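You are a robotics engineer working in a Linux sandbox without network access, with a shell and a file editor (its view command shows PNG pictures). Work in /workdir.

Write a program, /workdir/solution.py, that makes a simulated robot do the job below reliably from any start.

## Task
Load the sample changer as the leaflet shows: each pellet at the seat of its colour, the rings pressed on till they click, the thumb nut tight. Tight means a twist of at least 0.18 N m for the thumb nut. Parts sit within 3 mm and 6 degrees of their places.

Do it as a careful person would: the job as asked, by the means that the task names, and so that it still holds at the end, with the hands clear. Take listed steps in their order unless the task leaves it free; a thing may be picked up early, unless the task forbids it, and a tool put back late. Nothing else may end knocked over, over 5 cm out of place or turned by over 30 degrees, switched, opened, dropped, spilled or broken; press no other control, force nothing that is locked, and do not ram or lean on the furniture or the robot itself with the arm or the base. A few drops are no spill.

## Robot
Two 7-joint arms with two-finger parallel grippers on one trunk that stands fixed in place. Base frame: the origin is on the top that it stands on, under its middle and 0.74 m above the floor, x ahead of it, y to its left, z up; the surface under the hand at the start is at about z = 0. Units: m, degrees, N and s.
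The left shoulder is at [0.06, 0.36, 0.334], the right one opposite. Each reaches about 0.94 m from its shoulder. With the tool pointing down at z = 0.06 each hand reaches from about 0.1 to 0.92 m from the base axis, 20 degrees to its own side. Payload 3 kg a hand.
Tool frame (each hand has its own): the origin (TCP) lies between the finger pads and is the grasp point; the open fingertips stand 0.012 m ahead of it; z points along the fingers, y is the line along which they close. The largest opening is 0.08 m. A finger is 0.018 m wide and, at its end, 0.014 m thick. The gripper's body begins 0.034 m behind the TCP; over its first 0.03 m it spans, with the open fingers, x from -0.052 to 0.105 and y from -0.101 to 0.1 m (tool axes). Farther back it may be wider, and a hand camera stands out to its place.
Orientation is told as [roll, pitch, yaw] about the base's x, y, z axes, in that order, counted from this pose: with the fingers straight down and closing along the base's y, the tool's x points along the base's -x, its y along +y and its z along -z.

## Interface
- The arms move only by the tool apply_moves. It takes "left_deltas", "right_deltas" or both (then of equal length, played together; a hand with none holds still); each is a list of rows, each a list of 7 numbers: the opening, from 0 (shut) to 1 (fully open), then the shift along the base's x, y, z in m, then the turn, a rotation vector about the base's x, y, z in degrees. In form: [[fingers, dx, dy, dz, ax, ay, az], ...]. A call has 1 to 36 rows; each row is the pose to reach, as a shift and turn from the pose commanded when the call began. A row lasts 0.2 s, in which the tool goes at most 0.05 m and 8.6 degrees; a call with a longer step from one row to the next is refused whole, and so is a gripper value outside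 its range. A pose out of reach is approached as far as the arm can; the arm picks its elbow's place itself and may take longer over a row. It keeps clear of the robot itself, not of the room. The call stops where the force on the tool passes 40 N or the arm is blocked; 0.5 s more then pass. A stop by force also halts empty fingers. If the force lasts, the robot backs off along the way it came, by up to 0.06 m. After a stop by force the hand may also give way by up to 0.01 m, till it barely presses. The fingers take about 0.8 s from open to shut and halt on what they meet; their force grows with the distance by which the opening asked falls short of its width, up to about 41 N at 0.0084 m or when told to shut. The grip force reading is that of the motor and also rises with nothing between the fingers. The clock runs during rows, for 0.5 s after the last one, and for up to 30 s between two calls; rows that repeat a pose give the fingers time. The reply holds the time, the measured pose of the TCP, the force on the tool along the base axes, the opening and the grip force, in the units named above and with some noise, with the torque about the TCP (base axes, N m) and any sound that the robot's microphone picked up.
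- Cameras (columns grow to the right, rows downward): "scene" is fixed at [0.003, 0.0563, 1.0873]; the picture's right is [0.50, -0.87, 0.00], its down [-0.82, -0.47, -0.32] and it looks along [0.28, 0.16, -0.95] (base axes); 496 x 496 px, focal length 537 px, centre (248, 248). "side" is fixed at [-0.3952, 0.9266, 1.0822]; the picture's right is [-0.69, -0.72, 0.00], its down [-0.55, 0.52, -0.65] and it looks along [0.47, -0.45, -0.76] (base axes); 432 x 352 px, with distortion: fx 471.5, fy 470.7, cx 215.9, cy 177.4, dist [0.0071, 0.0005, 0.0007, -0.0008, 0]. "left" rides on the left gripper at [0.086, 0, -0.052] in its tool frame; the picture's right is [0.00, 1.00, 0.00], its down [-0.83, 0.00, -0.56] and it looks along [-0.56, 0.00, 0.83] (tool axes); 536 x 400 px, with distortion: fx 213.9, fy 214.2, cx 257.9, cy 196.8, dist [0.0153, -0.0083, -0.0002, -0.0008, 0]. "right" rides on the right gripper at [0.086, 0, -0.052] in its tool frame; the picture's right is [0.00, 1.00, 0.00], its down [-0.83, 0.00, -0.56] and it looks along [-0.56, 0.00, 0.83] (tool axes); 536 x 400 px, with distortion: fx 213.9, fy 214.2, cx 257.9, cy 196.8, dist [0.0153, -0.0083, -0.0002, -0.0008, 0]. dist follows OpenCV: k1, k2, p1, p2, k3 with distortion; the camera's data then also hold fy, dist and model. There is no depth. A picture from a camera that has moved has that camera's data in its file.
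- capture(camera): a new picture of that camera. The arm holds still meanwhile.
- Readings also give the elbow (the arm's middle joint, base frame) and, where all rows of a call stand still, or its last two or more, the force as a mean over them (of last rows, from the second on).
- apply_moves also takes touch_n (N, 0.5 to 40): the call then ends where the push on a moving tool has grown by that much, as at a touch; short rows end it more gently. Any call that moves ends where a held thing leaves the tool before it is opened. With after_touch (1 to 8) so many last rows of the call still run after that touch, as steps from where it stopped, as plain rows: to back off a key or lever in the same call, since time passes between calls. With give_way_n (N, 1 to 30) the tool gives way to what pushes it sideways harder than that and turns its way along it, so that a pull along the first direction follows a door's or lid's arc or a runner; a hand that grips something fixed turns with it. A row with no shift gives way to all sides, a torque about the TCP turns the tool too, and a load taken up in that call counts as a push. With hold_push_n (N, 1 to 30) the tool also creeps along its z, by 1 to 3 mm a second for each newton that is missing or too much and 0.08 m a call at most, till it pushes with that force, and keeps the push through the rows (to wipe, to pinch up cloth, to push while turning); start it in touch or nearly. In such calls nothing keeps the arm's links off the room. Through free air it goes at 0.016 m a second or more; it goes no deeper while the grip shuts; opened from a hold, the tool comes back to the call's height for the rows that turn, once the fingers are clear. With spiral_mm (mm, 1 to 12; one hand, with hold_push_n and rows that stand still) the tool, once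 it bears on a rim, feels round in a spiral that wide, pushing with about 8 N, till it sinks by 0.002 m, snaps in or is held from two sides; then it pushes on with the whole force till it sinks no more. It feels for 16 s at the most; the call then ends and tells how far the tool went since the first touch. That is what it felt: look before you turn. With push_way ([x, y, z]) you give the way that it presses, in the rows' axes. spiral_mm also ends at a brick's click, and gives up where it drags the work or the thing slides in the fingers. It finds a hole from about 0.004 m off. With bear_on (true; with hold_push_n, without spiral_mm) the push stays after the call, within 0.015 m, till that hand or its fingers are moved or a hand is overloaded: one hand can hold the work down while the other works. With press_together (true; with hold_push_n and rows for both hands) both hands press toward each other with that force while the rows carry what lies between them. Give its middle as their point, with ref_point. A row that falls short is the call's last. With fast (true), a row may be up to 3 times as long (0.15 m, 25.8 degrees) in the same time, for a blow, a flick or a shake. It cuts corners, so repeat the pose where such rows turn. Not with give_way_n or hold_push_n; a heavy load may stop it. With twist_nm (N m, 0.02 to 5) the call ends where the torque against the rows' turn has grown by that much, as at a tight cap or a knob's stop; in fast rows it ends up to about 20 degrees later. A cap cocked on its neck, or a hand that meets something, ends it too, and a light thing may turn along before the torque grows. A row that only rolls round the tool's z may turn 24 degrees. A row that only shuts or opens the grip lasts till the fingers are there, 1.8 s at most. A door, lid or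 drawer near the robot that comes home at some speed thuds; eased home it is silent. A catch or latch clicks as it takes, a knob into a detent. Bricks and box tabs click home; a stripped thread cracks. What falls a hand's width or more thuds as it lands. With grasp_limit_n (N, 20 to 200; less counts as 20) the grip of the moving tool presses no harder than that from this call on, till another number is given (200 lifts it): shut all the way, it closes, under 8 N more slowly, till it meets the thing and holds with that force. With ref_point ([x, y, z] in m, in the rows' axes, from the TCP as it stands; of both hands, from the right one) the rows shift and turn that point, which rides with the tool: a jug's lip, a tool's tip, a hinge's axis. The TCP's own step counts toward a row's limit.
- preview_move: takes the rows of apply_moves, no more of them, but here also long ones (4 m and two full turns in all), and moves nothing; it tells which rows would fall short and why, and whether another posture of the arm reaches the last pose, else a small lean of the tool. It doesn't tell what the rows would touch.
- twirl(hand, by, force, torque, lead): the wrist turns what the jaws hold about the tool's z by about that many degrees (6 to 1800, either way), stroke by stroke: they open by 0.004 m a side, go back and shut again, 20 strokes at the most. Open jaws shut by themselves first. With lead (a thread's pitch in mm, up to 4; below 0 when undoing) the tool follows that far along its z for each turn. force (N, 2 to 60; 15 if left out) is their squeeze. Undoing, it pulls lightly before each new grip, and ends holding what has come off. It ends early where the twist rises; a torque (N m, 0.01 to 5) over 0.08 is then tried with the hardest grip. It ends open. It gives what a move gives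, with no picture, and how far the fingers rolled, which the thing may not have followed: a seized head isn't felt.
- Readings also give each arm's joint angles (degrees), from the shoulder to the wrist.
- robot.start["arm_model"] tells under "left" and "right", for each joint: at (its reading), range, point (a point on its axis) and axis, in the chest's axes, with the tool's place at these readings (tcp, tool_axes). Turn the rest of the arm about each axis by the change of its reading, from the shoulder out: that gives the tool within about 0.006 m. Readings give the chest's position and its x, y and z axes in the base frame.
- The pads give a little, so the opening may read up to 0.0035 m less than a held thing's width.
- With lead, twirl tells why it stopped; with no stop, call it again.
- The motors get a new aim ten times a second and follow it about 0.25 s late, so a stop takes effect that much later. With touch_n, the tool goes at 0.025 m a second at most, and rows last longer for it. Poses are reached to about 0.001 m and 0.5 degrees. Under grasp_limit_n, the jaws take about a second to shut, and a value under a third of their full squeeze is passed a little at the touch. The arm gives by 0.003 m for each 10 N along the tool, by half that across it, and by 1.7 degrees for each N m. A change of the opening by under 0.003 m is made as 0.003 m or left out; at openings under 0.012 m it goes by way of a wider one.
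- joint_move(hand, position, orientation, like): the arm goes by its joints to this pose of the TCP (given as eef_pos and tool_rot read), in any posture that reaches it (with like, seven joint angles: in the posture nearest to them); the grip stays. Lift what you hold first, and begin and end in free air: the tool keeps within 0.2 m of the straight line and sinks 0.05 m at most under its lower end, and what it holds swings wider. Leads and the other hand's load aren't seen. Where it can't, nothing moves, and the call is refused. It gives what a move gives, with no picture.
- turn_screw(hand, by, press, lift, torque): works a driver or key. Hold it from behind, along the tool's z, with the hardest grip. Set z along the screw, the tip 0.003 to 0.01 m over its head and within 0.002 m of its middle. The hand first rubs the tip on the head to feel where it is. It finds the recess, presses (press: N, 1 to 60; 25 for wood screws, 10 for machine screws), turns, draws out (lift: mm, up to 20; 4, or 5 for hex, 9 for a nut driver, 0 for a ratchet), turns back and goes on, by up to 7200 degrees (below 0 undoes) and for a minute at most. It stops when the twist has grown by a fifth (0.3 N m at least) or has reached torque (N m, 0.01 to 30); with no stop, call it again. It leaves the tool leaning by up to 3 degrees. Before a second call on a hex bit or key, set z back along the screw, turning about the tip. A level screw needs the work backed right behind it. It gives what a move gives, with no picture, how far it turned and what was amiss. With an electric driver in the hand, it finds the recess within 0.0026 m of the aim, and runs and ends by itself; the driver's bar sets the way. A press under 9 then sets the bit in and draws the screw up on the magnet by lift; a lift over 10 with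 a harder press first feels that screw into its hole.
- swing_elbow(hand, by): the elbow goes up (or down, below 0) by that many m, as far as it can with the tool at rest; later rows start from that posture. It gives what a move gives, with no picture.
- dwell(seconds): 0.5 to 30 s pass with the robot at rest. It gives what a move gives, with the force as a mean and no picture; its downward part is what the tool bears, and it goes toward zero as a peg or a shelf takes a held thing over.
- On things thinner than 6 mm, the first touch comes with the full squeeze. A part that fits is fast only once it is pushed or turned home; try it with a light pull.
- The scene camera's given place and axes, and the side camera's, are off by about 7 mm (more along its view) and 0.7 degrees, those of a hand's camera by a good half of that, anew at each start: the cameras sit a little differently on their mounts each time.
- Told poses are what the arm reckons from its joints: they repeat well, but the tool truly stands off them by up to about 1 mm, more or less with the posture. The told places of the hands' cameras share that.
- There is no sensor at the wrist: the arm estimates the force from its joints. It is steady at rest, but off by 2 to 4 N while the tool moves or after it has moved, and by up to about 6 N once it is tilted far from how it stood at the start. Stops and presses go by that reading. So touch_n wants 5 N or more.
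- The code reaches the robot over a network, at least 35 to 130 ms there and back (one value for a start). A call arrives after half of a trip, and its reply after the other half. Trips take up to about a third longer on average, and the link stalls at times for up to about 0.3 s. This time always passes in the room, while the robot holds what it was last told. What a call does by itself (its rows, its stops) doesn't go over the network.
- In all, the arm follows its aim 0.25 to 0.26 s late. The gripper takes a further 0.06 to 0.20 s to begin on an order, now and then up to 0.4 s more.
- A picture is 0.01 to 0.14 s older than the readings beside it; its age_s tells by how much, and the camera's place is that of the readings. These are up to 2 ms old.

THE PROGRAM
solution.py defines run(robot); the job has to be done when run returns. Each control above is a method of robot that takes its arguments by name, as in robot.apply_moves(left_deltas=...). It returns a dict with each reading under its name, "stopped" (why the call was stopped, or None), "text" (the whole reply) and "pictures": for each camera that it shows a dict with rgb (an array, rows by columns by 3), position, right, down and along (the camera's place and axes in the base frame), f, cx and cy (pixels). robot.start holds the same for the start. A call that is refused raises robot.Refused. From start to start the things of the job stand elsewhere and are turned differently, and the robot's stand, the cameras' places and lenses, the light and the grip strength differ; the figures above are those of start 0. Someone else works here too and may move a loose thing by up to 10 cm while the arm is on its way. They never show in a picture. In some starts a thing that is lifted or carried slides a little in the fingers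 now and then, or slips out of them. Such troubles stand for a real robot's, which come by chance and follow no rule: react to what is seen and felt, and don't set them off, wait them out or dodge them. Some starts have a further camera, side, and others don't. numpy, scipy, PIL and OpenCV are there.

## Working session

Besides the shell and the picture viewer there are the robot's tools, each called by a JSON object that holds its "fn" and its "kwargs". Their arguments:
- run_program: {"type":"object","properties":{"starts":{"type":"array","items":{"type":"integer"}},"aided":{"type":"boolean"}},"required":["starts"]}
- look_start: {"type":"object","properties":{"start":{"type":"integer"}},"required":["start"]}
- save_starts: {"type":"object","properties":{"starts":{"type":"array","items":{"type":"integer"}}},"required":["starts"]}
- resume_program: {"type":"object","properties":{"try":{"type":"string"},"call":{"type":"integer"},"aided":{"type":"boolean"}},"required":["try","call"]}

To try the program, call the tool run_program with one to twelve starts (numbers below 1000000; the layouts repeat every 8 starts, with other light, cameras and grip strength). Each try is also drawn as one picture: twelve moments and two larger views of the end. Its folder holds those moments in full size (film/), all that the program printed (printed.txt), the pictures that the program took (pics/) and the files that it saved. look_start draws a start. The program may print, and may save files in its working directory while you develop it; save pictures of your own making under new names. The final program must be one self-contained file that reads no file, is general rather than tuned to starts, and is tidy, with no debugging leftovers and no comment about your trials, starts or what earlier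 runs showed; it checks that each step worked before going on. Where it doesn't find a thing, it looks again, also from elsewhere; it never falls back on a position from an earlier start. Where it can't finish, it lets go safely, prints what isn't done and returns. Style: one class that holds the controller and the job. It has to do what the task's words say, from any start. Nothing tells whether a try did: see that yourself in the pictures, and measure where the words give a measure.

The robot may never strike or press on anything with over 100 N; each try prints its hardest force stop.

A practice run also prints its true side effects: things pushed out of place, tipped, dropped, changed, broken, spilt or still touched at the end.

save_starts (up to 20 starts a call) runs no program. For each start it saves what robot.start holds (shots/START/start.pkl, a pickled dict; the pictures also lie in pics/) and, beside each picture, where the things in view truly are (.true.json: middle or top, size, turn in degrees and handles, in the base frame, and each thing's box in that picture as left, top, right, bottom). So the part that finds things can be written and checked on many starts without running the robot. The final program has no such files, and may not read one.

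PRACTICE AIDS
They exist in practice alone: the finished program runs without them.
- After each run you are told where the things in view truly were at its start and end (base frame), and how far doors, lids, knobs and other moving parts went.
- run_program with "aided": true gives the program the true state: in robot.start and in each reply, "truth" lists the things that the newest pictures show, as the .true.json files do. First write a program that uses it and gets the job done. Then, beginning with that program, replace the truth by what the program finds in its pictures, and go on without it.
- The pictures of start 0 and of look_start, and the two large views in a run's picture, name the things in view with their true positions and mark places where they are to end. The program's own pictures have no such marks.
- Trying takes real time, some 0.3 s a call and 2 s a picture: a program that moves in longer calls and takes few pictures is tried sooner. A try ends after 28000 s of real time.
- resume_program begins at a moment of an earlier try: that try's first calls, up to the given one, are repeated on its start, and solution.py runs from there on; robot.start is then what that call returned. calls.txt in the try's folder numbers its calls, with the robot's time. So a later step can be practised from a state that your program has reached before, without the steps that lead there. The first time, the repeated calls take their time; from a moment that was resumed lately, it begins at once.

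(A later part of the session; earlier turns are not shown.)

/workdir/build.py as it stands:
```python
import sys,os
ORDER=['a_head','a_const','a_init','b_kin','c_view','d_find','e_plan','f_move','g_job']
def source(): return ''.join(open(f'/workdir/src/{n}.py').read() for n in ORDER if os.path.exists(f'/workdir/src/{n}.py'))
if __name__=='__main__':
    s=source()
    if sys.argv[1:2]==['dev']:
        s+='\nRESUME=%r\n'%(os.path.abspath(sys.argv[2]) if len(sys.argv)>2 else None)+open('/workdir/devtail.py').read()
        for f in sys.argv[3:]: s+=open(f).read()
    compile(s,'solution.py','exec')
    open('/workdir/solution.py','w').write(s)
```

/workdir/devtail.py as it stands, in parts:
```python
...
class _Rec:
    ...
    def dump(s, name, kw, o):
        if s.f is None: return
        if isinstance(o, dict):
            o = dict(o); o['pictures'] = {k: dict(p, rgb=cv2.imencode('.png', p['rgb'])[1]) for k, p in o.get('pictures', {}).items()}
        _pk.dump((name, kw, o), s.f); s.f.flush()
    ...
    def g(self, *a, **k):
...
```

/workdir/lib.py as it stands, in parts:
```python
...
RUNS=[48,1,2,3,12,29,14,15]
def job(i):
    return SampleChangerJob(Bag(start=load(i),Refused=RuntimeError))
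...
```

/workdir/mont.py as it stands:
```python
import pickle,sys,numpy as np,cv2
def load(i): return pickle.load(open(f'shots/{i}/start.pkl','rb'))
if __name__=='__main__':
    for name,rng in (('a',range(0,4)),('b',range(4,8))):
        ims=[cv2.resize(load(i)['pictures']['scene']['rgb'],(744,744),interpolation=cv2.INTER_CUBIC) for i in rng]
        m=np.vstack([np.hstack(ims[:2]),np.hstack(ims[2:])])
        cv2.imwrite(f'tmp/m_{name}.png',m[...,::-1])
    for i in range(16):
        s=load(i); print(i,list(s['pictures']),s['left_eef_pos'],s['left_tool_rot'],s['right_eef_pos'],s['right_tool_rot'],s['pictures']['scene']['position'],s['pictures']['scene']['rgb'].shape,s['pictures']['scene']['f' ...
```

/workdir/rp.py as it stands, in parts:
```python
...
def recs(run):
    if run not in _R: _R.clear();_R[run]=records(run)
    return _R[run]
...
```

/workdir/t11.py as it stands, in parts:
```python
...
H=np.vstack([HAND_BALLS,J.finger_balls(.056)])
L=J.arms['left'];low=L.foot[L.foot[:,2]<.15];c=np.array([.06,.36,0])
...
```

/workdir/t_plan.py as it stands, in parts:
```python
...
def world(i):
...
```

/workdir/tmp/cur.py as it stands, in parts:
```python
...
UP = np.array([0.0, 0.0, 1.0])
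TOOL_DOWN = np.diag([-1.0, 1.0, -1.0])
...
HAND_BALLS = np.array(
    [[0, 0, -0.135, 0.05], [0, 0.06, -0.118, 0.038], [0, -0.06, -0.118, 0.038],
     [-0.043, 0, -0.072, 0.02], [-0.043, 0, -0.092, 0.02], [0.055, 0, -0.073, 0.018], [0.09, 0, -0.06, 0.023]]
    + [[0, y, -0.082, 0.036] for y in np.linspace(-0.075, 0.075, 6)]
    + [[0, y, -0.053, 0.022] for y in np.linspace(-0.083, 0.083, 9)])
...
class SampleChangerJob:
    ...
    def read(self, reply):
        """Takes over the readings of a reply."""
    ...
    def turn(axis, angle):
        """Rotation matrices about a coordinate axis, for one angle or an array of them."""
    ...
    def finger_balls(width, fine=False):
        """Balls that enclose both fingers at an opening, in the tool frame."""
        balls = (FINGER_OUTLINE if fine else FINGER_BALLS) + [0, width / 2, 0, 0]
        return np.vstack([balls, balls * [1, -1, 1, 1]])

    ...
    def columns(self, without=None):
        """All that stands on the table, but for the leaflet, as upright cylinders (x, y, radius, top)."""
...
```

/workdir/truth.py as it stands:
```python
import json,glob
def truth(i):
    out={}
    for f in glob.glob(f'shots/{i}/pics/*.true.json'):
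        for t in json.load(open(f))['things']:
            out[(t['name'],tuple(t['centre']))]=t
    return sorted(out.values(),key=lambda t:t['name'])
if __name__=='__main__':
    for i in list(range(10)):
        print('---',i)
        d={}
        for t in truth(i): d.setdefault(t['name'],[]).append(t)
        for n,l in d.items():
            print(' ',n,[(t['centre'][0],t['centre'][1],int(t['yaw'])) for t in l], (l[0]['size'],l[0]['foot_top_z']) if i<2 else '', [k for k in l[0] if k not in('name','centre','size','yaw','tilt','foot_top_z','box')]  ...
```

{"fn": "run_program", "kwargs": {"starts": [110,115]}}

```text
start 110: the program ran to its end; ended at 1126 s after 719 calls; force stops 0; side effects: none; picture: runs/021_start110/film.png
truly, at the start (base frame, m): sample changer middle [0.296, 0.249, 0.046], turned -131.0 degrees; sample cup middle [0.464, 0.345, 0.01], turned -169.0 degrees; blue pellet middle [0.533, 0.243, 0.012], turned -135.0 degrees; sample cup middle [0.388, 0.384, 0.01], turned -155.0 degrees; red pellet middle [0.647, 0.37, 0.012], turned -135.0 degrees; sample cup middle [0.315, 0.51, 0.01], turned -135.0 degrees; green pellet middle [0.487, 0.208, 0.012], turned -135.0 degrees; sample cup middle [0.409, 0.556, 0.01], turned -150.0 degrees; yellow pellet middle [0.613, 0.324, 0.012], turned -135.0 degrees; sample cup middle [0.503, 0.668, 0.01], turned -112.0 degrees; purple pellet middle [0.567, 0.289, 0.012], turned -135.0 degrees; white spacer middle [0.214, 0.13, 0.017], turned -130.0 degrees; dust cover middle [0.238, -0.098, 0.009], turned -111.0 degrees; snap ring middle [0.182, 0.334, 0.008], turned 119.0 degrees; snap ring middle [0.113, 0.196, 0.008], turned 161.0 degrees; snap ring middle [0.123, 0.099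, 0.008], turned 165.0 degrees
truly, at the end (base frame, m): sample changer middle [0.296, 0.249, 0.046], turned -131.0 degrees; sample cup middle [0.319, 0.306, 0.04], turned -35.0 degrees; blue pellet middle [0.249, 0.288, 0.052], turned -98.0 degrees; sample cup middle [0.309, 0.19, 0.04], turned 167.0 degrees; red pellet middle [0.243, 0.217, 0.052], turned -17.0 degrees; sample cup middle [0.243, 0.217, 0.04], turned 93.0 degrees; green pellet middle [0.31, 0.189, 0.052], turned -123.0 degrees; sample cup middle [0.356, 0.244, 0.04], turned 172.0 degrees; yellow pellet middle [0.356, 0.244, 0.052], turned -104.0 degrees; sample cup middle [0.249, 0.289, 0.04], turned -9.0 degrees; purple pellet middle [0.319, 0.307, 0.052], turned 46.0 degrees; white spacer middle [0.214, 0.13, 0.017], turned -130.0 degrees; dust cover middle [0.238, -0.098, 0.009], turned -111.0 degrees; snap ring middle [0.182, 0.334, 0.008], turned 119.0 degrees; snap ring middle [0.243, 0.217, 0.052], turned 127.0 degrees; snap ring middle [0.319, 0.306, 0.052], turned 149.0 degrees
Setback: the cup slipped out of the fingers.
Setback: the fingers didn't get round the ring.
Setback: the fingers didn't get round the ring.
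Setback: the fingers didn't get round the ring.
Setback: the fingers didn't get round the ring.
Setback: the fingers didn't get round the ring.
Setback: the fingers didn't get round the ring.
Setback: the fingers didn't get round the ring.
Setback: the fingers didn't get round the ring.
Setback: the fingers didn't get round the ring.
Setback: the fingers didn't get round the ring.
Setback: the fingers didn't get round the ring.
Setback: the fingers didn't get round the ring.
Setback: the fingers didn't get round the ring.
Setback: the fingers didn't get round the ring.
Setback: the fingers didn't get round the ring.
Setback: no hand can get at the ring.
Setback: the fingers didn't get round the ring.
Setback: no hand can get at the ring.
Setback: no hand can get at the ring.
Setback: no hand can get at the ring.
Setback: no hand can get at the ring.
Giving up: too many setbacks. Not done: 1 x ring, 1 x spacer, 1 x cover, 1 x nut, tightening the nut.
calls 719 real 1088 cpu 145

start 115: the program ran to its end; ended at 1020 s after 556 calls; force stops 0; side effects: none; picture: runs/021_start115/film.png
truly, at the start (base frame, m): sample changer middle [0.348, 0.215, 0.046], turned -120.0 degrees; sample cup middle [0.28, 0.397, 0.01], turned -170.0 degrees; blue pellet middle [0.537, 0.409, 0.012], turned -142.0 degrees; sample cup middle [0.368, 0.418, 0.01], turned -110.0 degrees; red pellet middle [0.667, 0.52, 0.012], turned -142.0 degrees; sample cup middle [0.427, 0.513, 0.01], turned -105.0 degrees; green pellet middle [0.487, 0.38, 0.012], turned -142.0 degrees; sample cup middle [0.479, 0.578, 0.01], turned -146.0 degrees; yellow pellet middle [0.627, 0.478, 0.012], turned -142.0 degrees; sample cup middle [0.557, 0.664, 0.01], turned -112.0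 degrees; purple pellet middle [0.577, 0.45, 0.012], turned -142.0 degrees; white spacer middle [0.301, 0.054, 0.017], turned -119.0 degrees; dust cover middle [0.244, -0.068, 0.009], turned -134.0 degrees; snap ring middle [0.202, 0.324, 0.008], turned 155.0 degrees; snap ring middle [0.186, 0.132, 0.008], turned 100.0 degrees; snap ring middle [0.008, 0.15, 0.008], turned 147.0 degrees
truly, at the end (base frame, m): sample changer middle [0.348, 0.215, 0.046], turned -120.0 degrees; sample cup middle [0.303, 0.174, 0.04], turned 156.0 degrees; blue pellet middle [0.295, 0.245, 0.052], turned -10.0 degrees; sample cup middle [0.295, 0.246, 0.04], turned -130.0 degrees; red pellet middle [0.303, 0.174, 0.052], turned -150.0 degrees; sample cup middle [0.372, 0.16, 0.04], turned -166.0 degrees; green pellet middle [0.372, 0.159, 0.052], turned -177.0 degrees; sample cup middle [0.408, 0.222, 0.04], turned 149.0 degrees; yellow pellet middle [0.408, 0.222, 0.052], turned -176.0 degrees; sample cup middle [0.36, 0.275, 0.04], turned 175.0 degrees; purple pellet middle [0.36, 0.275, 0.052], turned -126.0 degrees; white spacer middle [0.348, 0.215, 0.047], turned -116.0 degrees; dust cover middle [0.348, 0.216, 0.073], turned -128.0 degrees; snap ring middle [0.295, 0.246, 0.052], turned 165.0 degrees; snap ring middle [0.36, 0.275, 0.052], turned 99.0 degrees; snap ring middle [0.408, 0.222, 0.052], turned 47.0 degrees
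The sample changer is loaded and the thumb nut is tight.
calls 556 real 1152 cpu 75
```

```bash
cd /workdir && L=runs/021_start110/log.txt; n=$(grep -n "get round the ring" $L | head -1 | cut -d: -f1); sed -n "$((n-22)),$((n+1))p" $L | cut -c1-260; echo ....; grep -B4 "get round the ring" $L | grep touch_n | cut -c1-250 | head -24
```

```text
 = fit_changer (view463, [0.2956 0.2489 1.1707 0.    ]) -> ([0.2957 0.2488 1.1715 0.0005], 0.9922) cpu0.0
 = fit_part ((view463), ring) -> ([0.356  0.2436 0.0444], 0.7591) cpu0.0
 = fit_part ((view463), ring) -> ([0.356  0.2437 0.0446], 0.7503) cpu0.0
 = fit_part ((view463), ring) -> ([0.3559 0.2437 0.0448], 0.7591) cpu0.0
 = inspect (left, ring) -> [0.356  0.2436 0.0444] cpu0.1
state 463
 = choose (ring, (1)) -> (right, {kind=ring colour=black foot=[0.1819 0.3356 0.    ] score=0.2726 missed=0 error=0.002927}, [ 0.0072  0.     -0.0242  0.2967], 1) cpu2.6
> take (right, {kind=ring colour=black foot=[0.1819 0.3356 0.    ] score=0.2726 missed=0 error=0.002927}, [ 0.0072  0.     -0.0242  0.2967], 1)
   #464 t692 r2.0 apply r n1 g0.70 d[0. 0. 0.]  -> [ 358.7 -156.6  401.4] [ 0.  -0.1 81.9] F[ 0.3 -0.5 -1.9] w0.0559  
> make_way (right, arr(2, 7))
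   #465 t694 r1.2 joint l dq[-3  0  3  0  1  0  0]  -> [476.5 452.6 235.6] [ 2.7 13.5 -2.1] F[ 1.2 -0.3  0.6] w0.0505  
   #466 t696 r1.8 joint l dq[-3  1  2  0  1  0 -1]  -> [367.3 736.  362.5] [ 0.  -0.1 38. ] F[ 0.3  0.3 -0.1] w0.0505  
   #467 t698 r2.3 joint r dq[ 1  0 -1  0  0  0  0]  -> [392.7  28.2 340.5] [  2.8   9.5 121.5] F[ 0.6 -1.8 -1.1] w0.0559  
   #468 t700 r2.1 joint r dq[ 1  0 -1  0  0  0  0]  -> [325.8 216.9 211.3] [  8.5   1.  160.1] F[ 0.   0.6 -2.4] w0.0559  
   #469 t702 r1.5 joint r dq[0 0 0 0 1 0 0]  -> [211.3 340.1  73.8] [   0.   -17.2 -172. ] F[ 1.4  0.2 -2.7] w0.0559  
 = take_stock (view471) right {'cup': 0, 'pellet': 0, 'ring': 1, 'spacer': 1, 'cover': 1, 'nut': 1}
 = fit_part ((view471), ring) -> ([ 0.1818  0.3343 -0.0006], 0.8663) cpu0.0
 = fit_part ((view471), ring) -> ([0.1882 0.3284 0.0001], 0.06679) cpu0.0
 = fit_part ((view471), ring) -> ([0.1753 0.3277 0.0004], 0.1559) cpu0.0
   #472 t705 r2.2 apply r n1 g0.70 d[ -7.9  -2.5 -26.6] {'touch_n': 8} -> [203.1 337.   47.2] [  -0.1  -16.8 -172. ] F[ 2.6  0.9 -2.7] w0.0559  
   #473 t706 r2.3 apply r n10 g0.70 d[ -7.6  -0.9 -26.8] {'touch_n': 8} -> [200.  336.9  34.5] [  -0.1  -16.8 -172. ] F[ 0.5  0.9 -2. ] w0.0559  {'right hand out of reach, approached as far as the arm can': "row 6 (row 6: the arm would meet the robot's body; s
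   #474 t708 r0.8 apply r n2 g0.70 d[11.6  1.5 38.5]  -> [212.2 337.8  73.5] [  -0.1  -16.8 -172. ] F[ 0.6  1.  -2.1] w0.0559  
! take the fingers didn't get round the ring
state 474
....
   #472 t705 r2.2 apply r n1 g0.70 d[ -7.9  -2.5 -26.6] {'touch_n': 8} -> [203.1 337.   47.2] [  -0.1  -16.8 -172. ] F[ 2.6  0.9 -2.7] w0.0559  
   #473 t706 r2.3 apply r n10 g0.70 d[ -7.6  -0.9 -26.8] {'touch_n': 8} -> [200.  336.9  34.5] [  -0.1  -16.8 -172. ] F[ 0.5  0.9 -2. ] w0.0559  {'right hand out of reach, approached as far as the arm can': "row 6 (row 6: the arm would meet the robot
   #487 t730 r1.5 apply l n1 g0.70 d[ -7.3  -0.6 -25.6] {'touch_n': 8} -> [204.3 338.   47. ] [  -0.4  -16.9 -172.1] F[1.8 0.3 1.1] w0.0557  
   #488 t732 r1.4 apply l n10 g0.70 d[ -8.   -1.5 -26.5] {'touch_n': 8} -> [200.4 337.   34.4] [  -0.4  -16.9 -172.1] F[1.4 0.8 1.3] w0.0557  {'left hand out of reach, approached as far as the arm can': "row 6 (row 6: the arm would meet the robot's b
   #501 t754 r1.2 apply r n1 g0.70 d[ -8.1  -1.5 -26.1] {'touch_n': 8} -> [203.9 337.2  47. ] [   0.2  -17.2 -172.2] F[ 1.4  0.8 -1.5] w0.0559  
   #502 t756 r1.1 apply r n10 g0.70 d[ -8.   -1.  -26.7] {'touch_n': 8} -> [200.2 336.9  32.4] [   0.2  -17.2 -172.2] F[ 2.3 -0.3 -1.9] w0.0559  {'right hand out of reach, approached as far as the arm can': "row 7 (row 7: the arm would meet the robot
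   #515 t777 r1.2 apply l n1 g0.70 d[ -8.   -1.2 -25.5] {'touch_n': 8} -> [203.5 336.8  47.1] [   0.   -16.9 -172.1] F[0.4 1.2 1. ] w0.0557  
   #516 t778 r1.3 apply l n10 g0.70 d[ -7.6  -0.7 -26.5] {'touch_n': 8} -> [200.  336.9  35.3] [   0.   -16.9 -172. ] F[0.8 0.2 0.6] w0.0557  {'left hand out of reach, approached as far as the arm can': "row 6 (row 6: the arm would meet the robot's b
   #529 t799 r1.3 apply r n1 g0.70 d[ -7.4  -1.  -26.1] {'touch_n': 8} -> [204.9 337.2  47.5] [   0.   -17.3 -171.8] F[ 2.3  0.7 -1.4] w0.0559  
   #530 t801 r1.4 apply r n10 g0.70 d[ -8.7  -1.1 -27.1] {'touch_n': 8} -> [199.8 336.9  32.6] [  -0.1  -17.2 -171.8] F[ 1.1  0.2 -0.9] w0.0559  {'right hand out of reach, approached as far as the arm can': "row 7 (row 7: the arm would meet the robot
   #546 t827 r1.3 apply l n1 g0.70 d[ -7.6  -0.7 -25.2] {'touch_n': 8} -> [204.3 338.2  48.2] [   0.2  -17.  -171.8] F[0.7 0.2 0.8] w0.0557  
   #547 t829 r1.1 apply l n10 g0.70 d[ -8.2  -1.6 -27.3] {'touch_n': 8} -> [200.3 337.1  34. ] [   0.2  -17.  -171.8] F[2.  0.8 0.7] w0.0557  {'left hand out of reach, approached as far as the arm can': "row 6 (row 6: the arm would meet the robot's b
   #561 t853 r1.3 apply r n1 g0.70 d[ -7.5  -1.2 -25.7] {'touch_n': 8} -> [203.8 336.9  47.3] [   0.   -17.  -171.8] F[ 0.7  0.  -1.8] w0.0559  
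   #562 t854 r1.4 apply r n10 g0.70 d[ -8.   -0.7 -26.9] {'touch_n': 8} -> [199.8 336.9  32.7] [   0.   -16.9 -171.8] F[ 1.3  1.3 -1.8] w0.0559  {'right hand out of reach, approached as far as the arm can': "row 7 (row 7: the arm would meet the robot
   #581 t887 r1.2 apply l n1 g0.70 d[ -7.2  -1.5 -25.2] {'touch_n': 8} -> [204.5 337.   47.8] [   0.1  -16.7 -172. ] F[1.5 0.2 1.4] w0.0557  
   #582 t889 r1.6 apply l n10 g0.70 d[ -8.2  -0.7 -27. ] {'touch_n': 8} -> [200.2 336.4  34.3] [   0.1  -16.7 -172. ] F[1.1 0.8 2.1] w0.0557  {'left hand out of reach, approached as far as the arm can': "row 7 (row 7: the arm would meet the robot's b
   #597 t913 r1.5 apply r n1 g0.70 d[ -8.4  -1.4 -26. ] {'touch_n': 8} -> [203.6 337.2  47. ] [   0.   -17.1 -171.9] F[ 0.9 -0.6 -1.1] w0.0559  
   #598 t914 r1.7 apply r n10 g0.70 d[ -7.6  -1.1 -26.8] {'touch_n': 8} -> [200.2 336.4  35.1] [   0.   -17.1 -172. ] F[ 0.9  0.7 -0.6] w0.0559  {'right hand out of reach, approached as far as the arm can': "row 6 (row 6: the arm would meet the robot
   #612 t938 r1.0 apply l n1 g0.70 d[ -7.6  -1.3 -25.4] {'touch_n': 8} -> [204.5 337.   47.5] [  -0.3  -17.1 -171.8] F[0.4 0.3 1.2] w0.0557  
   #613 t940 r1.0 apply l n10 g0.70 d[ -8.3  -0.8 -26.8] {'touch_n': 8} -> [200.2 336.8  33.8] [  -0.3  -17.1 -171.9] F[ 1.5 -0.3  1.2] w0.0557  {'left hand out of reach, approached as far as the arm can': "row 7 (row 7: the arm would meet the robot'
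   #627 t963 r0.9 apply r n1 g0.70 d[ -8.1  -1.4 -25.9] {'touch_n': 8} -> [203.3 337.4  47.3] [  -0.2  -17.1 -171.9] F[ 1.5  0.8 -1.7] w0.0559  
   #628 t965 r1.1 apply r n10 g0.70 d[ -7.7  -1.2 -26.9] {'touch_n': 8} -> [200.  336.9  33.3] [  -0.2  -17.1 -172. ] F[ 2.4  0.6 -1.6] w0.0559  {'right hand out of reach, approached as far as the arm can': "row 7 (row 7: the arm would meet the robot
   #643 t990 r2.5 apply l n1 g0.70 d[ -7.1  -0.7 -25.7] {'touch_n': 8} -> [205.  337.3  47.4] [  -0.1  -17.1 -171.9] F[ 1.  -0.1  0.6] w0.0557  
   #644 t992 r1.1 apply l n10 g0.70 d[ -8.7  -0.9 -26.7] {'touch_n': 8} -> [200.7 337.   34.8] [  -0.1  -17.  -171.9] F[2.  0.2 0.9] w0.0557  {'left hand out of reach, approached as far as the arm can': "row 6 (row 6: the arm would meet the robot's b
```

```bash
cd /workdir && cat probe_guard.py; python - <<'E'
from rp import *
R=recs('021_start110');print(R[473][2]['text'][:1500])
E
ls runs/016_start2 runs/017_start2 | head -30; head -c 1500 runs/017_start2/printed.txt
```

```text
def run(robot):
    import pickle,time
    J=SampleChangerJob(robot)
    pictures = robot.start["pictures"]
    views = [J.make_view(name, picture) for name, picture in pictures.items()]
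    J.find_wall(views)
    L,R=J.arms['left'],J.arms['right']
    def to(arm,pos,yaw,mid=True):
        q=J.postures(arm,np.array(pos),J.attitude(np.radians(yaw)));q=J.rolled(arm,q)
        c=J.strain(arm,q)+abs(q[:,6]-(arm.low[6]+arm.high[6])/2)
        print('travel',J.travel(arm,q,c),arm.pos,np.degrees(arm.q))
    rng=np.random.default_rng(2);out=[]
    H=np.vstack([HAND_BALLS,J.finger_balls(.056)])
    def probe(arm,tag,B,centre,margin,phis,n):
        k=0
        while k<n:
            phi=np.radians(rng.uniform(*phis));z=rng.choice([0.018,0.018,0.018,0.05,0.065,0.1])
            lean=np.radians(rng.choice([0,0,-15,15,-30,30,-45,-45]))
            d=np.array([np.cos(phi),np.sin(phi),0])
            face=rng.uniform(-np.pi,np.pi) if rng.random()<.4 else rng.normal(0,.45)+(np.pi if lean>=0 else 0)
            yaw=phi+face
            rot=J.attitude(yaw,-lean)
            if (H[:,:3]@rot[2]+z-H[:,3]).min()<-0.003: continue
            rs=np.arange(.3,.02,-.002)
            gap=np.array([(cdist(centre+d*r+z*UP+H[:,:3]@rot.T,B[:,:3])-B[:,3]-H[:,3:]).min() for r in rs])
            r=rs[np.argmax(gap<margin)]
            rv=Rotation.from_matrix(rot@arm.rot.T).as_rotvec(degrees=True)
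            if np.linalg.norm(rv)>160: continue
            a=centre+d*(r+.022)+z*UP;b=centre+d*(r-.026)+z*UP
            rows=[[0.7,*(a+0.05*UP+d*.07-arm.pos),*rv],[0.7,*(a-arm.pos),*rv],[0.7,*(b-arm.pos),*rv]]
            try: o=robot.preview_move(**{arm.name+'_deltas':np.array(rows).tolist()})
            except robot.Refused as e: o={'text':'REF '+str(e)}
            out.append((tag,a,b,rot,o['text'],L.q.copy(),R.q.copy(),lean));k+=1
    low=L.foot[L.foot[:,2]<.15];c=np.array([.06,.36,0])
    to(L,[0.55,0.5,0.45],0)
    to(R,[0.3,0.1,0.33],0)
    probe(R,'ofoot',low,c,.04,(-85,-5),450)
    to(R,[0.28,-0.1,0.33],0)
    probe(R,'stand',STAND_BALLS,np.zeros(3),.008,(-120,40),250)
    to(R,[0.4,-0.4,0.4],0)
    to(L,[0.4,0.36,0.3],0)
    probe(L,'foot',low,c,.04,(-70,70),250)
    pickle.dump(out,open('/workdir/tmp/guard2.pkl','wb'))
time: 706.5
left_eef_pos: [0.367, 0.7362, 0.3625]
left_tool_rot: [0.0, -0.1, 38.0]
left_ft_force: [0.0, -0.1, -0.4]
left_torque: [0.06, -0.17, -0.01]
left_gripper_width: 0.0505
left_grasp_force: 0.1
left_joint angles: [6.3, -20.4, -52.3, 126.9, -17.4, 66.8, 0.9]
left_elbow: [0.005, 0.4319, 0.648]
right_eef_pos: [0.2, 0.3369, 0.0345]
right_tool_rot: [-0.1, -16.8, -172.0]
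right_ft_force: [0.5, 0.9, -2.0]
right_torque: [0.12, 0.0, 0.27]
right_gripper_width: 0.0559
right_grasp_force: 0.1
right_joint angles: [47.3, 64.6, 39.4, 76.3, -24.4, 56.8, -103.1]
right_elbow: [0.2341, -0.0949, 0.4122]
right hand out of reach, approached as far as the arm can: row 6 (row 6: the arm would meet the robot's body; short by 0.004 m and 0.0 degrees)
right joints allow a turn about the tool's z of: [50.0, -20.0]
chest position: [-0.0001, -0.0, 0.334]
chest axes: [[1.0, 0.0, 0.0], [0.0, 1.0, 0.0], [0.0, 0.0, 1.0]]
runs/016_start2:
calls.txt
film
film.png
pics
printed.txt
solution.py

runs/017_start2:
calls.txt
film
film.png
pics
printed.txt
solution.py
travel True [0.5507 0.4999 0.4501] [-19.1  -9.6   2.9 112.    0.5  77.4 -46.3]
travel True [0.2999 0.1003 0.3297] [ 53.2  -4.8   9.2 124.6   0.7  60.  -46.5]
travel True [ 0.2799 -0.0999  0.33  ] [ 48.9 -37.7   0.9 154.3   0.5  63.4 -46.8]
travel False [ 0.3683 -0.3223  0.4168] [ 55.  -59.1 -33.3 145.6 -28.1  87.3 -42.7]
travel True [0.3994 0.3602 0.2998] [  0.4 -36.1  -0.5 157.8  -0.3  58.1 -45.8]
```

```bash
cd /workdir && ls -t t*.py | head -30 | tr '\n' ' '; grep -l guard2 *.py; for f in $(grep -l guard2 t*.py); do echo "## $f"; cat $f; done | head -70; python - <<'E'
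import pickle,collections,re
G=pickle.load(open('/workdir/tmp/guard2.pkl','rb'))
c=collections.Counter((g[0],re.sub(r'[\d.]+','N',g[4])[:150]) for g in G)
for k,v in c.most_common(8): print(v,k)
print(G[0][4])
E
```

```text
t22.py t21.py t20.py t19.py t13.py t18.py t17.py t16.py t15.py t_grip.py t14.py t12.py t11.py t10.py t_route.py t9.py t_takes.py t1.py t8.py t7.py t6.py t5.py t4.py t3.py t2.py t_pole.py t_plan2.py t_plan.py t_stat.py t_det.py probe_guard.py
t11.py
t8.py
## t11.py
from lib import *
import re,collections
J=job(2)
o=pickle.load(open('tmp/guard2.pkl','rb'))
H=np.vstack([HAND_BALLS,J.finger_balls(.056)])
L=J.arms['left'];low=L.foot[L.foot[:,2]<.15];c=np.array([.06,.36,0])
D=[]
for tag,a,b,rot,text,lq,rq,lean in o:
    if tag=='stand':continue
    m=re.search(r"fall short: row 3 \(row 3: the arm would meet the robot's body; short by ([\d.]+) m and ([\d.]+)",text)
    if not m or float(m[2])>0.5: continue
    s=float(m[1])
    if s>0.046: continue
    p=b+(a-b)/np.linalg.norm(a-b)*s
    P=p+H[:,:3]@rot.T
    G=cdist(P,low[:,:3])-low[:,3]-H[:,3:]
    i,j=np.unravel_index(G.argmin(),G.shape)
    D.append((tag,p,rot,i,j,G.min(),P[i,2],np.degrees(np.arctan2(*(P[i]-c)[1::-1]))))
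print(len(D))
pickle.dump(D,open('tmp/guardD.pkl','wb'))
by=collections.defaultdict(list)
for d in D: by[d[3]].append(d)
for i in sorted(by):
    print(i,H[i].round(3),len(by[i]),' '.join('%.0f(z%.0f a%.0f)'%(d[5]*1e3,d[6]*1e3,d[7]) for d in sorted(by[i],key=lambda d:d[6])[::max(1,len(by[i])//12)]))
## t8.py
from rp import *
from show import scatter
from collections import Counter
out=pickle.load(open('tmp/guard2.pkl','rb'))
J=job(2);L=J.arms['left'];H=np.vstack([HAND_BALLS,J.finger_balls(.056)])
print(Counter((o[0],re.sub(r'[\d.]+ (m|deg)','#',o[4])[24:85]) for o in out).most_common(14))
S=[]
for tag,a,b,rot,t,Lq,Rq,lean in out:
    m=re.search(r"short: row 3 \(row 3: the arm would meet the (robot's body); short by ([\d.]+) m and ([\d.]+) deg",t)
    if m and float(m[3])<1: S.append((tag,b+(a-b)/np.linalg.norm(a-b)*float(m[2]),rot,lean))
pickle.dump(S,open('tmp/guardS2.pkl','wb'))
ims=[]
for tag in('ofoot','foot','stand'):
    B=STAND_BALLS if tag=='stand' else L.foot[L.foot[:,2]<.15];G=[]
    for t,p,rot,lean in S:
        if t!=tag: continue
        c=p+H[:,:3]@rot.T;d=cdist(c,B[:,:3])-B[:,3]-H[:,3:];i,j=np.unravel_index(d.argmin(),d.shape)
        v=c[i]-B[0,:3];G.append((d.min()*1e3,i,j,np.degrees(np.arctan2(v[1],v[0])),c[i,2],np.degrees(lean)))
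    G=np.array(G);print(tag,len(G))
    ims+=[scatter(G[:,1],G[:,0],G[:,4],tag+' gap v ball, z'),scatter(G[:,4],G[:,0],G[:,1],'gap v z, ball'),scatter(G[:,3],G[:,0],G[:,4],'gap v phi, z')]
tile(ims,3,'tmp/a.png')
282 ('ofoot', "right hand would fall short: row N (row N: the arm would meet the robot's body; short by N m and N degrees; no clear posture reaches the last pose fro")
117 ('stand', 'every row is in reach')
113 ('ofoot', 'right hand would fall short: row N (row N: the arm would meet the other arm; short by N m and N degrees; no clear posture reaches the last pose from h')
82 ('foot', "left hand would fall short: row N (row N: the arm would meet the robot's body; short by N m and N degrees; no clear posture reaches the last pose from")
47 ('stand', 'right hand would fall short: row N, N, N (row N: joint N, N at its end (N is at the shoulder); short by N m and N degrees; no clear posture reaches th')
42 ('foot', 'left hand would fall short: row N (row N: joint N at its end (N is at the shoulder); short by N m and N degrees; no clear posture reaches the last pos')
33 ('foot', 'left hand would fall short: row N, N, N (row N: joint N, N at its end (N is at the shoulder); short by N m and N degrees; no clear posture reaches the')
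23 ('stand', 'right hand would fall short: row N, N, N (row N: joint N, N at its end (N is at the shoulder); short by N m and N degrees; another posture of the arm ')
right hand would fall short: row 3 (row 3: the arm would meet the robot's body; short by 0.017 m and 0.0 degrees; no clear posture reaches the last pose from here; it does with the tool turned by [15.0, 2.0, 3.0] degrees about the base axes)
```

```bash
cd /workdir && export OMP_NUM_THREADS=1 && python t11.py | cut -c1-330; cat > t23.py <<'E'
from lib import *
D=pickle.load(open('tmp/guardD.pkl','rb'))
J=job(2);H=np.vstack([HAND_BALLS,J.finger_balls(.056)]);L=J.arms['left'];low=L.foot[L.foot[:,2]<.15];c=np.array([.06,.36,0])
rot=Rotation.from_euler('xyz',[-0.1,-16.8,-172],degrees=True).as_matrix()@TOOL_DOWN
for p in ([.2,.3369,.0335],[.196,.336,.021]):
    P=p+H[:,:3]@rot.T;G=(cdist(P,low[:,:3])-low[:,3]-H[:,3:]).min(1)
    print([(i,round(G[i]*1e3,1),round(P[i,2]*1e3)) for i in np.argsort(G)[:6]])
E
python t23.py
```

```text
364
0 [ 0.     0.    -0.135  0.05 ] 5 48(z135 a-64) 58(z145 a-41) 50(z145 a-73) 39(z148 a-41) 35(z148 a-11)
1 [ 0.     0.06  -0.118  0.038] 3 37(z101 a-30) 40(z120 a-43) 31(z132 a-59)
2 [ 0.    -0.06  -0.118  0.038] 8 30(z101 a16) 58(z120 a-51) 40(z132 a-22) 39(z133 a-71) 35(z136 a16) 37(z148 a27) 43(z152 a-76) 53(z167 a48)
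3 [-0.043  0.    -0.072  0.02 ] 64 33(z90 a-1) 31(z90 a-47) 29(z90 a-15) 33(z90 a-23) 29(z90 a-52) 35(z99 a-81) 35(z99 a-72) 37(z99 a-50) 37(z99 a-67) 37(z99 a-31) 46(z122 a-19) 43(z131 a-63) 38(z146 a-26)
6 [ 0.09   0.    -0.06   0.023] 120 36(z78 a-68) 35(z99 a-61) 23(z99 a63) 30(z115 a-24) 36(z115 a-59) 34(z115 a-31) 30(z124 a-19) 26(z124 a41) 30(z124 a-65) 34(z147 a-23) 30(z156 a-22) 20(z171 a-14)
7 [ 0.    -0.075 -0.082  0.036] 48 27(z76 a-29) 28(z89 a-9) 32(z97 a-61) 38(z97 a-38) 35(z97 a-72) 31(z100 a-4) 35(z100 a-52) 34(z100 a-38) 30(z121 a-33) 34(z132 a-35) 28(z136 a-86) 32(z147 a-62)
12 [ 0.     0.075 -0.082  0.036] 28 32(z76 a-34) 31(z89 a-4) 38(z97 a16) 37(z97 a15) 30(z97 a-11) 34(z100 a-49) 32(z100 a1) 33(z100 a-81) 35(z100 a-57) 35(z100 a-46) 34(z132 a-33) 34(z144 a-23) 34(z147 a-63) 36(z158 a-79)
13 [ 0.    -0.083 -0.053  0.022] 18 27(z55 a-105) 23(z55 a-93) 35(z55 a-7) 25(z55 a-98) 37(z55 a-44) 36(z55 a-25) 39(z64 a-2) 20(z64 a-94) 34(z64 a20) 23(z64 a85) 31(z69 a-87) 38(z69 a-23) 41(z102 a-86) 40(z137 a-67) 47(z137 a-45) 39(z146 a-37) 43(z153 a-78) 39(z153 a-46)
21 [ 0.     0.083 -0.053  0.022] 25 38(z55 a-32) 30(z64 a-84) 36(z64 a15) 35(z69 a-96) 20(z69 a-97) 23(z71 a-94) 28(z71 a-93) 35(z87 a-3) 41(z96 a-62) 38(z102 a-22) 44(z146 a-111) 43(z151 a-40) 39(z153 a-57)
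22 [0.    0.035 0.002 0.012] 22 39(z16 a-79) 42(z16 a-44) 40(z16 a-67) 41(z16 a-61) 25(z16 a-90) 29(z16 a-95) 28(z17 a-67) 32(z17 a-66) 33(z17 a-56) 31(z17 a-59) 26(z17 a-13) 24(z17 a38) 33(z17 a-38) 37(z48 a-77) 44(z49 a-64) 41(z49 a-4) 36(z49 a27) 47(z64 a-30) 38(z98 a-98) 48(z98 a-25) 51(z99 a-23) 42(z99 a5)
24 [ 0.     0.048 -0.027  0.017] 1 35(z44 a-96)
25 [ 0.    -0.035  0.002  0.012] 22 37(z16 a-19) 34(z16 a-48) 39(z16 a-27) 27(z16 a-7) 36(z16 a-33) 28(z16 a-41) 34(z16 a6) 39(z16 a-51) 39(z16 a-23) 39(z16 a-48) 34(z16 a-31) 34(z17 a-86) 20(z17 a-96) 40(z48 a-67) 45(z63 a-36) 38(z63 a-90) 48(z98 a-13) 47(z98 a-22) 50(z99 a-71) 38(z99 a-100) 42(z99 a-83) 47(z99 a-83)
[(np.int64(3), np.float64(39.6), 115), (np.int64(4), np.float64(44.1), 134), (np.int64(25), np.float64(52.2), 32), (np.int64(26), np.float64(55.1), 45), (np.int64(27), np.float64(57.4), 59), (np.int64(8), np.float64(59.6), 112)]
[(np.int64(3), np.float64(34.9), 102), (np.int64(4), np.float64(40.8), 122), (np.int64(25), np.float64(45.9), 19), (np.int64(26), np.float64(50.5), 33), (np.int64(27), np.float64(51.6), 47), (np.int64(8), np.float64(54.9), 100)]
```

```bash
cd /workdir && export OMP_NUM_THREADS=1 && cat > t24.py <<'E'
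from lib import *
D=pickle.load(open('tmp/guardD.pkl','rb'))
P=np.array([d[1] for d in D]);R=np.array([d[2] for d in D]);tag=np.array([d[0]=='foot' for d in D])
def seg(p,a,b):
    t=(((p-a)*(b-a)).sum(-1)/((b-a)**2).sum(-1)).clip(0,1);return np.linalg.norm(p-a-t[...,None]*(b-a),axis=-1)
# hand capsules: (a,b,r); symmetric ones along y
def hand(x):
    C=[]
    for k in range(2): xx,y,z,r=x[4*k:4*k+4];C.append(([xx,-y,z],[xx,y,z],r))
    for k in range(2): a,b,c,d,r=x[8+5*k:13+5*k];C.append(([a,0,b],[c,0,d],r))
    y0,z0,y1,z1,r=x[18:23];C+=[([0,s*y0,z0],[0,s*y1,z1],r) for s in(1,-1)]
    return C
def foot(x):
    f=x[23:];return [(f[0:3],f[3:6],f[6]),(f[7:10],f[10:13],f[13])]
def gaps(x,P,R):
    out=[]
    for a,b,r in hand(x):
        L=np.linspace(a,b,13);W=P[:,None]+np.einsum('nij,kj->nki',R,L)-[.06,.36,0]
        out.append([seg(W,A,B).min(1)-r-s for A,B,s in foot(x)])
    return np.array(out)
x0=np.r_[0,.075,-.082,.036, 0,.083,-.053,.022, -.043,-.072,-.043,-.092,.02, .055,-.073,.09,-.06,.023, .035,.002,.048,-.027,.014,
   0,0,0,0,0,.127,.098, 0,0,.15,0,0,.3,.09]
best=None;rng=np.random.default_rng(0)
for it in range(8):
    f=lambda x:np.r_[gaps(x,P,R).min((0,1))*1e3,(x-x0)*15]
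    s=least_squares(f,x0+rng.normal(0,.008,len(x0))*(it>0),loss='soft_l1',x_scale=.01,max_nfev=60)
    r=f(s.x)[:len(P)];print(it,s.cost,np.percentile(abs(r),[50,90,99]))
    if best is None or s.cost<best.cost: best=s
x=best.x
for c in hand(x)+foot(x): print([np.round(np.array(v)*1e3,1) for v in c])
g=gaps(x,P,R).reshape(-1,len(P));print(np.bincount(g.argmin(0),minlength=12).reshape(-1,2).tolist())
rot=Rotation.from_euler('xyz',[-0.1,-16.8,-172],degrees=True).as_matrix()@TOOL_DOWN
print(gaps(x,np.array([[.2,.3369,.0335],[.196,.336,.021]]),np.array([rot,rot])).min(1).T*1e3)
pickle.dump(x,open('tmp/gx.pkl','wb'))
E
time python t24.py
```

```text
0 472.3984340680628 [ 1.1666  4.078  12.2228]
1 575.5423379680572 [ 1.2721  4.5118 18.139 ]
2 710.2623162725504 [ 1.6088  5.674  19.1532]
3 559.7009313246314 [ 1.25    4.3066 16.4647]
4 402.49292585085084 [ 0.9997  3.1693 12.5402]
5 662.8258164741434 [ 1.2141  5.3511 16.7439]
6 593.1202138846306 [ 1.2883  4.5245 15.2349]
7 558.205654387566 [ 1.2409  4.4754 16.7866]
[array([   0.4,  -69.3, -109.2]), array([   0.4,   69.3, -109.2]), np.float64(29.5)]
[array([ -6.3, -79.2, -53.1]), array([ -6.3,  79.2, -53.1]), np.float64(11.0)]
[array([ -5.6,   0. , -58.2]), array([   7.5,    0. , -177. ]), np.float64(45.6)]
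[array([ 52.8,   0. , -76.9]), array([ 85.6,   0. , -74.8]), np.float64(22.1)]
[array([  0. , -47.1,  -4.1]), array([  0. ,  83.1, -42.8]), np.float64(17.1)]
[array([ 0. , 47.1, -4.1]), array([  0. , -83.1, -42.8]), np.float64(17.1)]
[array([ 5.1, -5.3, 75.8]), array([-54.4,   1.6, 101.5]), np.float64(101.0)]
[array([  6.3,  -6.1, 129.4]), array([-66.4,   1.5, 287. ]), np.float64(100.6)]
[[5, 55], [0, 0], [72, 24], [9, 107], [20, 17], [37, 18]]
[[32.0394 28.9071  1.3889 84.6957 19.7781 21.9956]
 [27.7794 24.445  -3.2239 80.1423 19.6472 20.0598]]
real	0m59.962s
user	0m59.929s
sys	0m0.024s
```

```bash
cd /workdir && export OMP_NUM_THREADS=1 && cat > t25.py <<'E'
from t_plan import *
src=open('t24.py').read();exec(src[src.index('def seg'):src.index('x0=')])
x=pickle.load(open('tmp/gx.pkl','rb'))
J=world([r for r in RUNS if r%8==6][0])
for k in ('cup','pellet','ring'):
    for s in range(5): J.sites[s].append(k)
part=[p for p in J.parts if p.kind=='ring'][0];J.parts=[]
H=np.vstack([HAND_BALLS,J.finger_balls(.056),[[0.099,y,-0.045,.006] for y in np.linspace(-.016,.016,5)]])
def best(tag):
  print(tag);cols=J.columns()
  for ahead,h in ((.005,.018),(.014,.021),(.018,.021),(.013,.032)):
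    out=[]
    for deg in list(range(-60,-20,3))+list(range(5,50,2)):
      for roll in (0,) if h<.03 else (-20,-10,0,10,20):
        lean=np.radians(deg);yaws=np.arange(0,360,2.)
        R=np.array([J.turn('z',np.radians(y))@J.turn('y',-lean)@J.turn('x',np.radians(roll))@TOOL_DOWN for y in yaws])
        P=part.foot+h*UP-np.sign(deg)*ahead*np.c_[np.cos(np.radians(yaws)),np.sin(np.radians(yaws)),0*yaws]
        G=gaps(x,P,R)[:4].min((0,1))
        W=P[:,None]+np.einsum('nij,kj->nki',R,H[:,:3]);W[:,len(HAND_BALLS):-5,2]+=.007
        e=W.reshape(-1,3);side,above=cdist(e[:,:2],cols[:,:2])-cols[:,2],e[:,2:]-cols[:,3]
        o=np.minimum((np.hypot(side.clip(0),above.clip(0))+np.maximum(side,above).clip(None,0)).min(1),e[:,2]+.002).reshape(len(P),-1)-H[:,3]
        g=o.min(1);k=np.minimum(G,g).argmax();out.append((min(G[k],g[k]),deg,roll,yaws[k],G[k],g[k],o[k].argmin()))
    print(' ',ahead,h,' | '.join('l%d r%d y%d G%.1f g%.1f(%d)'%(*o[1:4],o[4]*1e3,o[5]*1e3,o[6]) for o in sorted(out,reverse=True)[:4]))
best('L6')
c=np.array([.06,.36])
for r,ang,off in ((.125,-12,0),(.12,-30,0),(.115,-30,30),(.13,-30,0),(.14,-30,0)):
    a=np.radians(ang);part.foot[:2]=c+r*np.array([np.cos(a),np.sin(a)]);b=a-np.radians(off);J.changer.pose[:2]=part.foot[:2]+.142*np.array([np.cos(b),np.sin(b)]);best((r,ang,off))
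E
time python t25.py
```

```text
L6
  0.005 0.018 l-48 r0 y54 G-4.2 g-4.0(7) | l-54 r0 y56 G-3.1 g-4.4(27) | l-51 r0 y54 G-2.1 g-4.6(7) | l-57 r0 y56 G-1.2 g-5.4(13)
  0.014 0.021 l-51 r0 y56 G2.5 g0.7(27) | l-48 r0 y56 G0.4 g0.8(13) | l-54 r0 y56 G4.4 g-0.1(13) | l-45 r0 y54 G-2.3 g-0.6(13)
  0.018 0.021 l-51 r0 y58 G3.1 g2.1(13) | l-48 r0 y58 G1.1 g3.3(13) | l-54 r0 y60 G1.8 g0.3(13) | l-57 r0 y62 G0.4 g-0.3(13)
  0.013 0.032 l-60 r-20 y38 G3.8 g4.4(13) | l-57 r-10 y48 G3.4 g3.8(13) | l-60 r-10 y48 G5.1 g3.0(13) | l-57 r-20 y34 G1.3 g2.8(27)
(0.125, -12, 0)
  0.005 0.018 l19 r0 y168 G-8.9 g-8.2(6) | l17 r0 y168 G-10.9 g-8.6(6) | l21 r0 y164 G-7.0 g-11.8(28) | l15 r0 y170 G-12.9 g-12.3(6)
  0.014 0.021 l17 r0 y166 G-1.9 g-2.2(6) | l15 r0 y168 G-3.9 g-3.6(6) | l19 r0 y164 G-0.0 g-5.0(28) | l13 r0 y168 G-5.9 g-4.4(6)
  0.018 0.021 l15 r0 y164 G-0.0 g-3.6(6) | l13 r0 y166 G-1.9 g-3.7(6) | l11 r0 y168 G-3.9 g-2.8(6) | l17 r0 y164 G2.0 g-4.6(6)
  0.013 0.032 l37 r10 y214 G1.2 g0.7(32) | l35 r10 y214 G-0.3 g0.8(32) | l37 r-10 y122 G-0.9 g0.7(28) | l15 r20 y156 G-0.6 g-1.3(6)
(0.12, -30, 0)
  0.005 0.018 l33 r0 y196 G-9.0 g-10.2(19) | l31 r0 y196 G-10.5 g-9.8(6) | l35 r0 y196 G-7.5 g-11.8(19) | l29 r0 y196 G-12.0 g-9.9(6)
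  0.014 0.021 l19 r0 y144 G-6.1 g-6.4(5) | l17 r0 y152 G-7.9 g-7.8(6) | l21 r0 y186 G-8.3 g-8.8(30) | l23 r0 y196 G-9.4 g-7.7(19)
  0.018 0.021 l17 r0 y154 G-3.9 g-4.6(6) | l15 r0 y152 G-5.9 g-5.0(6) | l19 r0 y144 G-2.1 g-6.1(5) | l13 r0 y152 G-7.9 g-6.3(6)
  0.013 0.032 l23 r0 y146 G-2.6 g-2.5(6) | l19 r20 y136 G-2.9 g-3.2(6) | l21 r10 y140 G-3.3 g-2.0(6) | l37 r10 y194 G-4.1 g-3.5(32)
(0.115, -30, 30)
  0.005 0.018 l-60 r0 y40 G-9.7 g-8.0(13) | l-57 r0 y38 G-8.7 g-11.1(13) | l35 r0 y194 G-11.7 g-11.1(21) | l-54 r0 y38 G-10.7 g-11.8(13)
  0.014 0.021 l-60 r0 y40 G-2.4 g-1.4(13) | l-57 r0 y40 G-4.3 g-2.2(13) | l-54 r0 y40 G-6.2 g-3.3(13) | l33 r0 y192 G-5.0 g-6.7(12)
  0.018 0.021 l-60 r0 y40 G1.3 g1.0(13) | l-57 r0 y40 G-0.5 g0.7(13) | l-54 r0 y40 G-3.0 g-0.5(13) | l-51 r0 y38 G-5.5 g-5.2(13)
  0.013 0.032 l37 r10 y172 G0.2 g-0.2(24) | l35 r20 y162 G-0.7 g0.7(32) | l35 r10 y170 G-0.9 g-0.7(24) | l33 r10 y166 G-1.4 g-1.4(24)
(0.13, -30, 0)
  0.005 0.018 l25 r0 y198 G-5.7 g-5.6(6) | l27 r0 y198 G-4.2 g-7.0(20) | l23 r0 y198 G-7.5 g-4.5(32) | l19 r0 y178 G-6.7 g-8.0(28)
  0.014 0.021 l17 r0 y190 G-2.7 g-1.6(21) | l15 r0 y144 G-0.1 g-2.9(6) | l13 r0 y144 G-2.1 g-4.1(6) | l19 r0 y188 G-0.6 g-5.0(30)
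  0.018 0.021 l13 r0 y188 G-2.3 g-1.9(6) | l9 r0 y144 G-2.1 g-2.3(6) | l11 r0 y144 G-0.1 g-2.4(6) | l15 r0 y190 G-1.1 g-2.4(21)
  0.013 0.032 l21 r0 y190 G0.3 g0.6(32) | l7 r-20 y182 G-0.5 g-0.5(6) | l23 r0 y198 G-0.5 g-0.4(32) | l31 r10 y196 G0.1 g-0.6(24)
(0.14, -30, 0)
  0.005 0.018 l15 r0 y182 G-0.9 g-0.9(6) | l13 r0 y180 G-2.4 g-1.3(6) | l17 r0 y190 G-0.3 g-4.2(31) | l11 r0 y180 G-4.2 g-1.8(6)
  0.014 0.021 l11 r0 y190 G2.2 g2.0(21) | l9 r0 y188 G0.8 g3.0(6) | l13 r0 y190 G3.8 g0.7(21) | l7 r0 y184 G-0.3 g0.2(6)
  0.018 0.021 l7 r0 y190 G2.1 g2.1(21) | l9 r0 y190 G3.8 g0.9(21) | l5 r0 y188 G0.8 g2.2(32) | l11 r0 y190 G5.5 g-0.2(21)
  0.013 0.032 l17 r0 y192 G6.4 g5.8(21) | l19 r0 y192 G8.0 g4.8(21) | l15 r0 y192 G4.8 g6.8(21) | l19 r10 y186 G4.5 g4.1(32)
real	0m14.253s
user	0m13.302s
sys	0m0.928s
```

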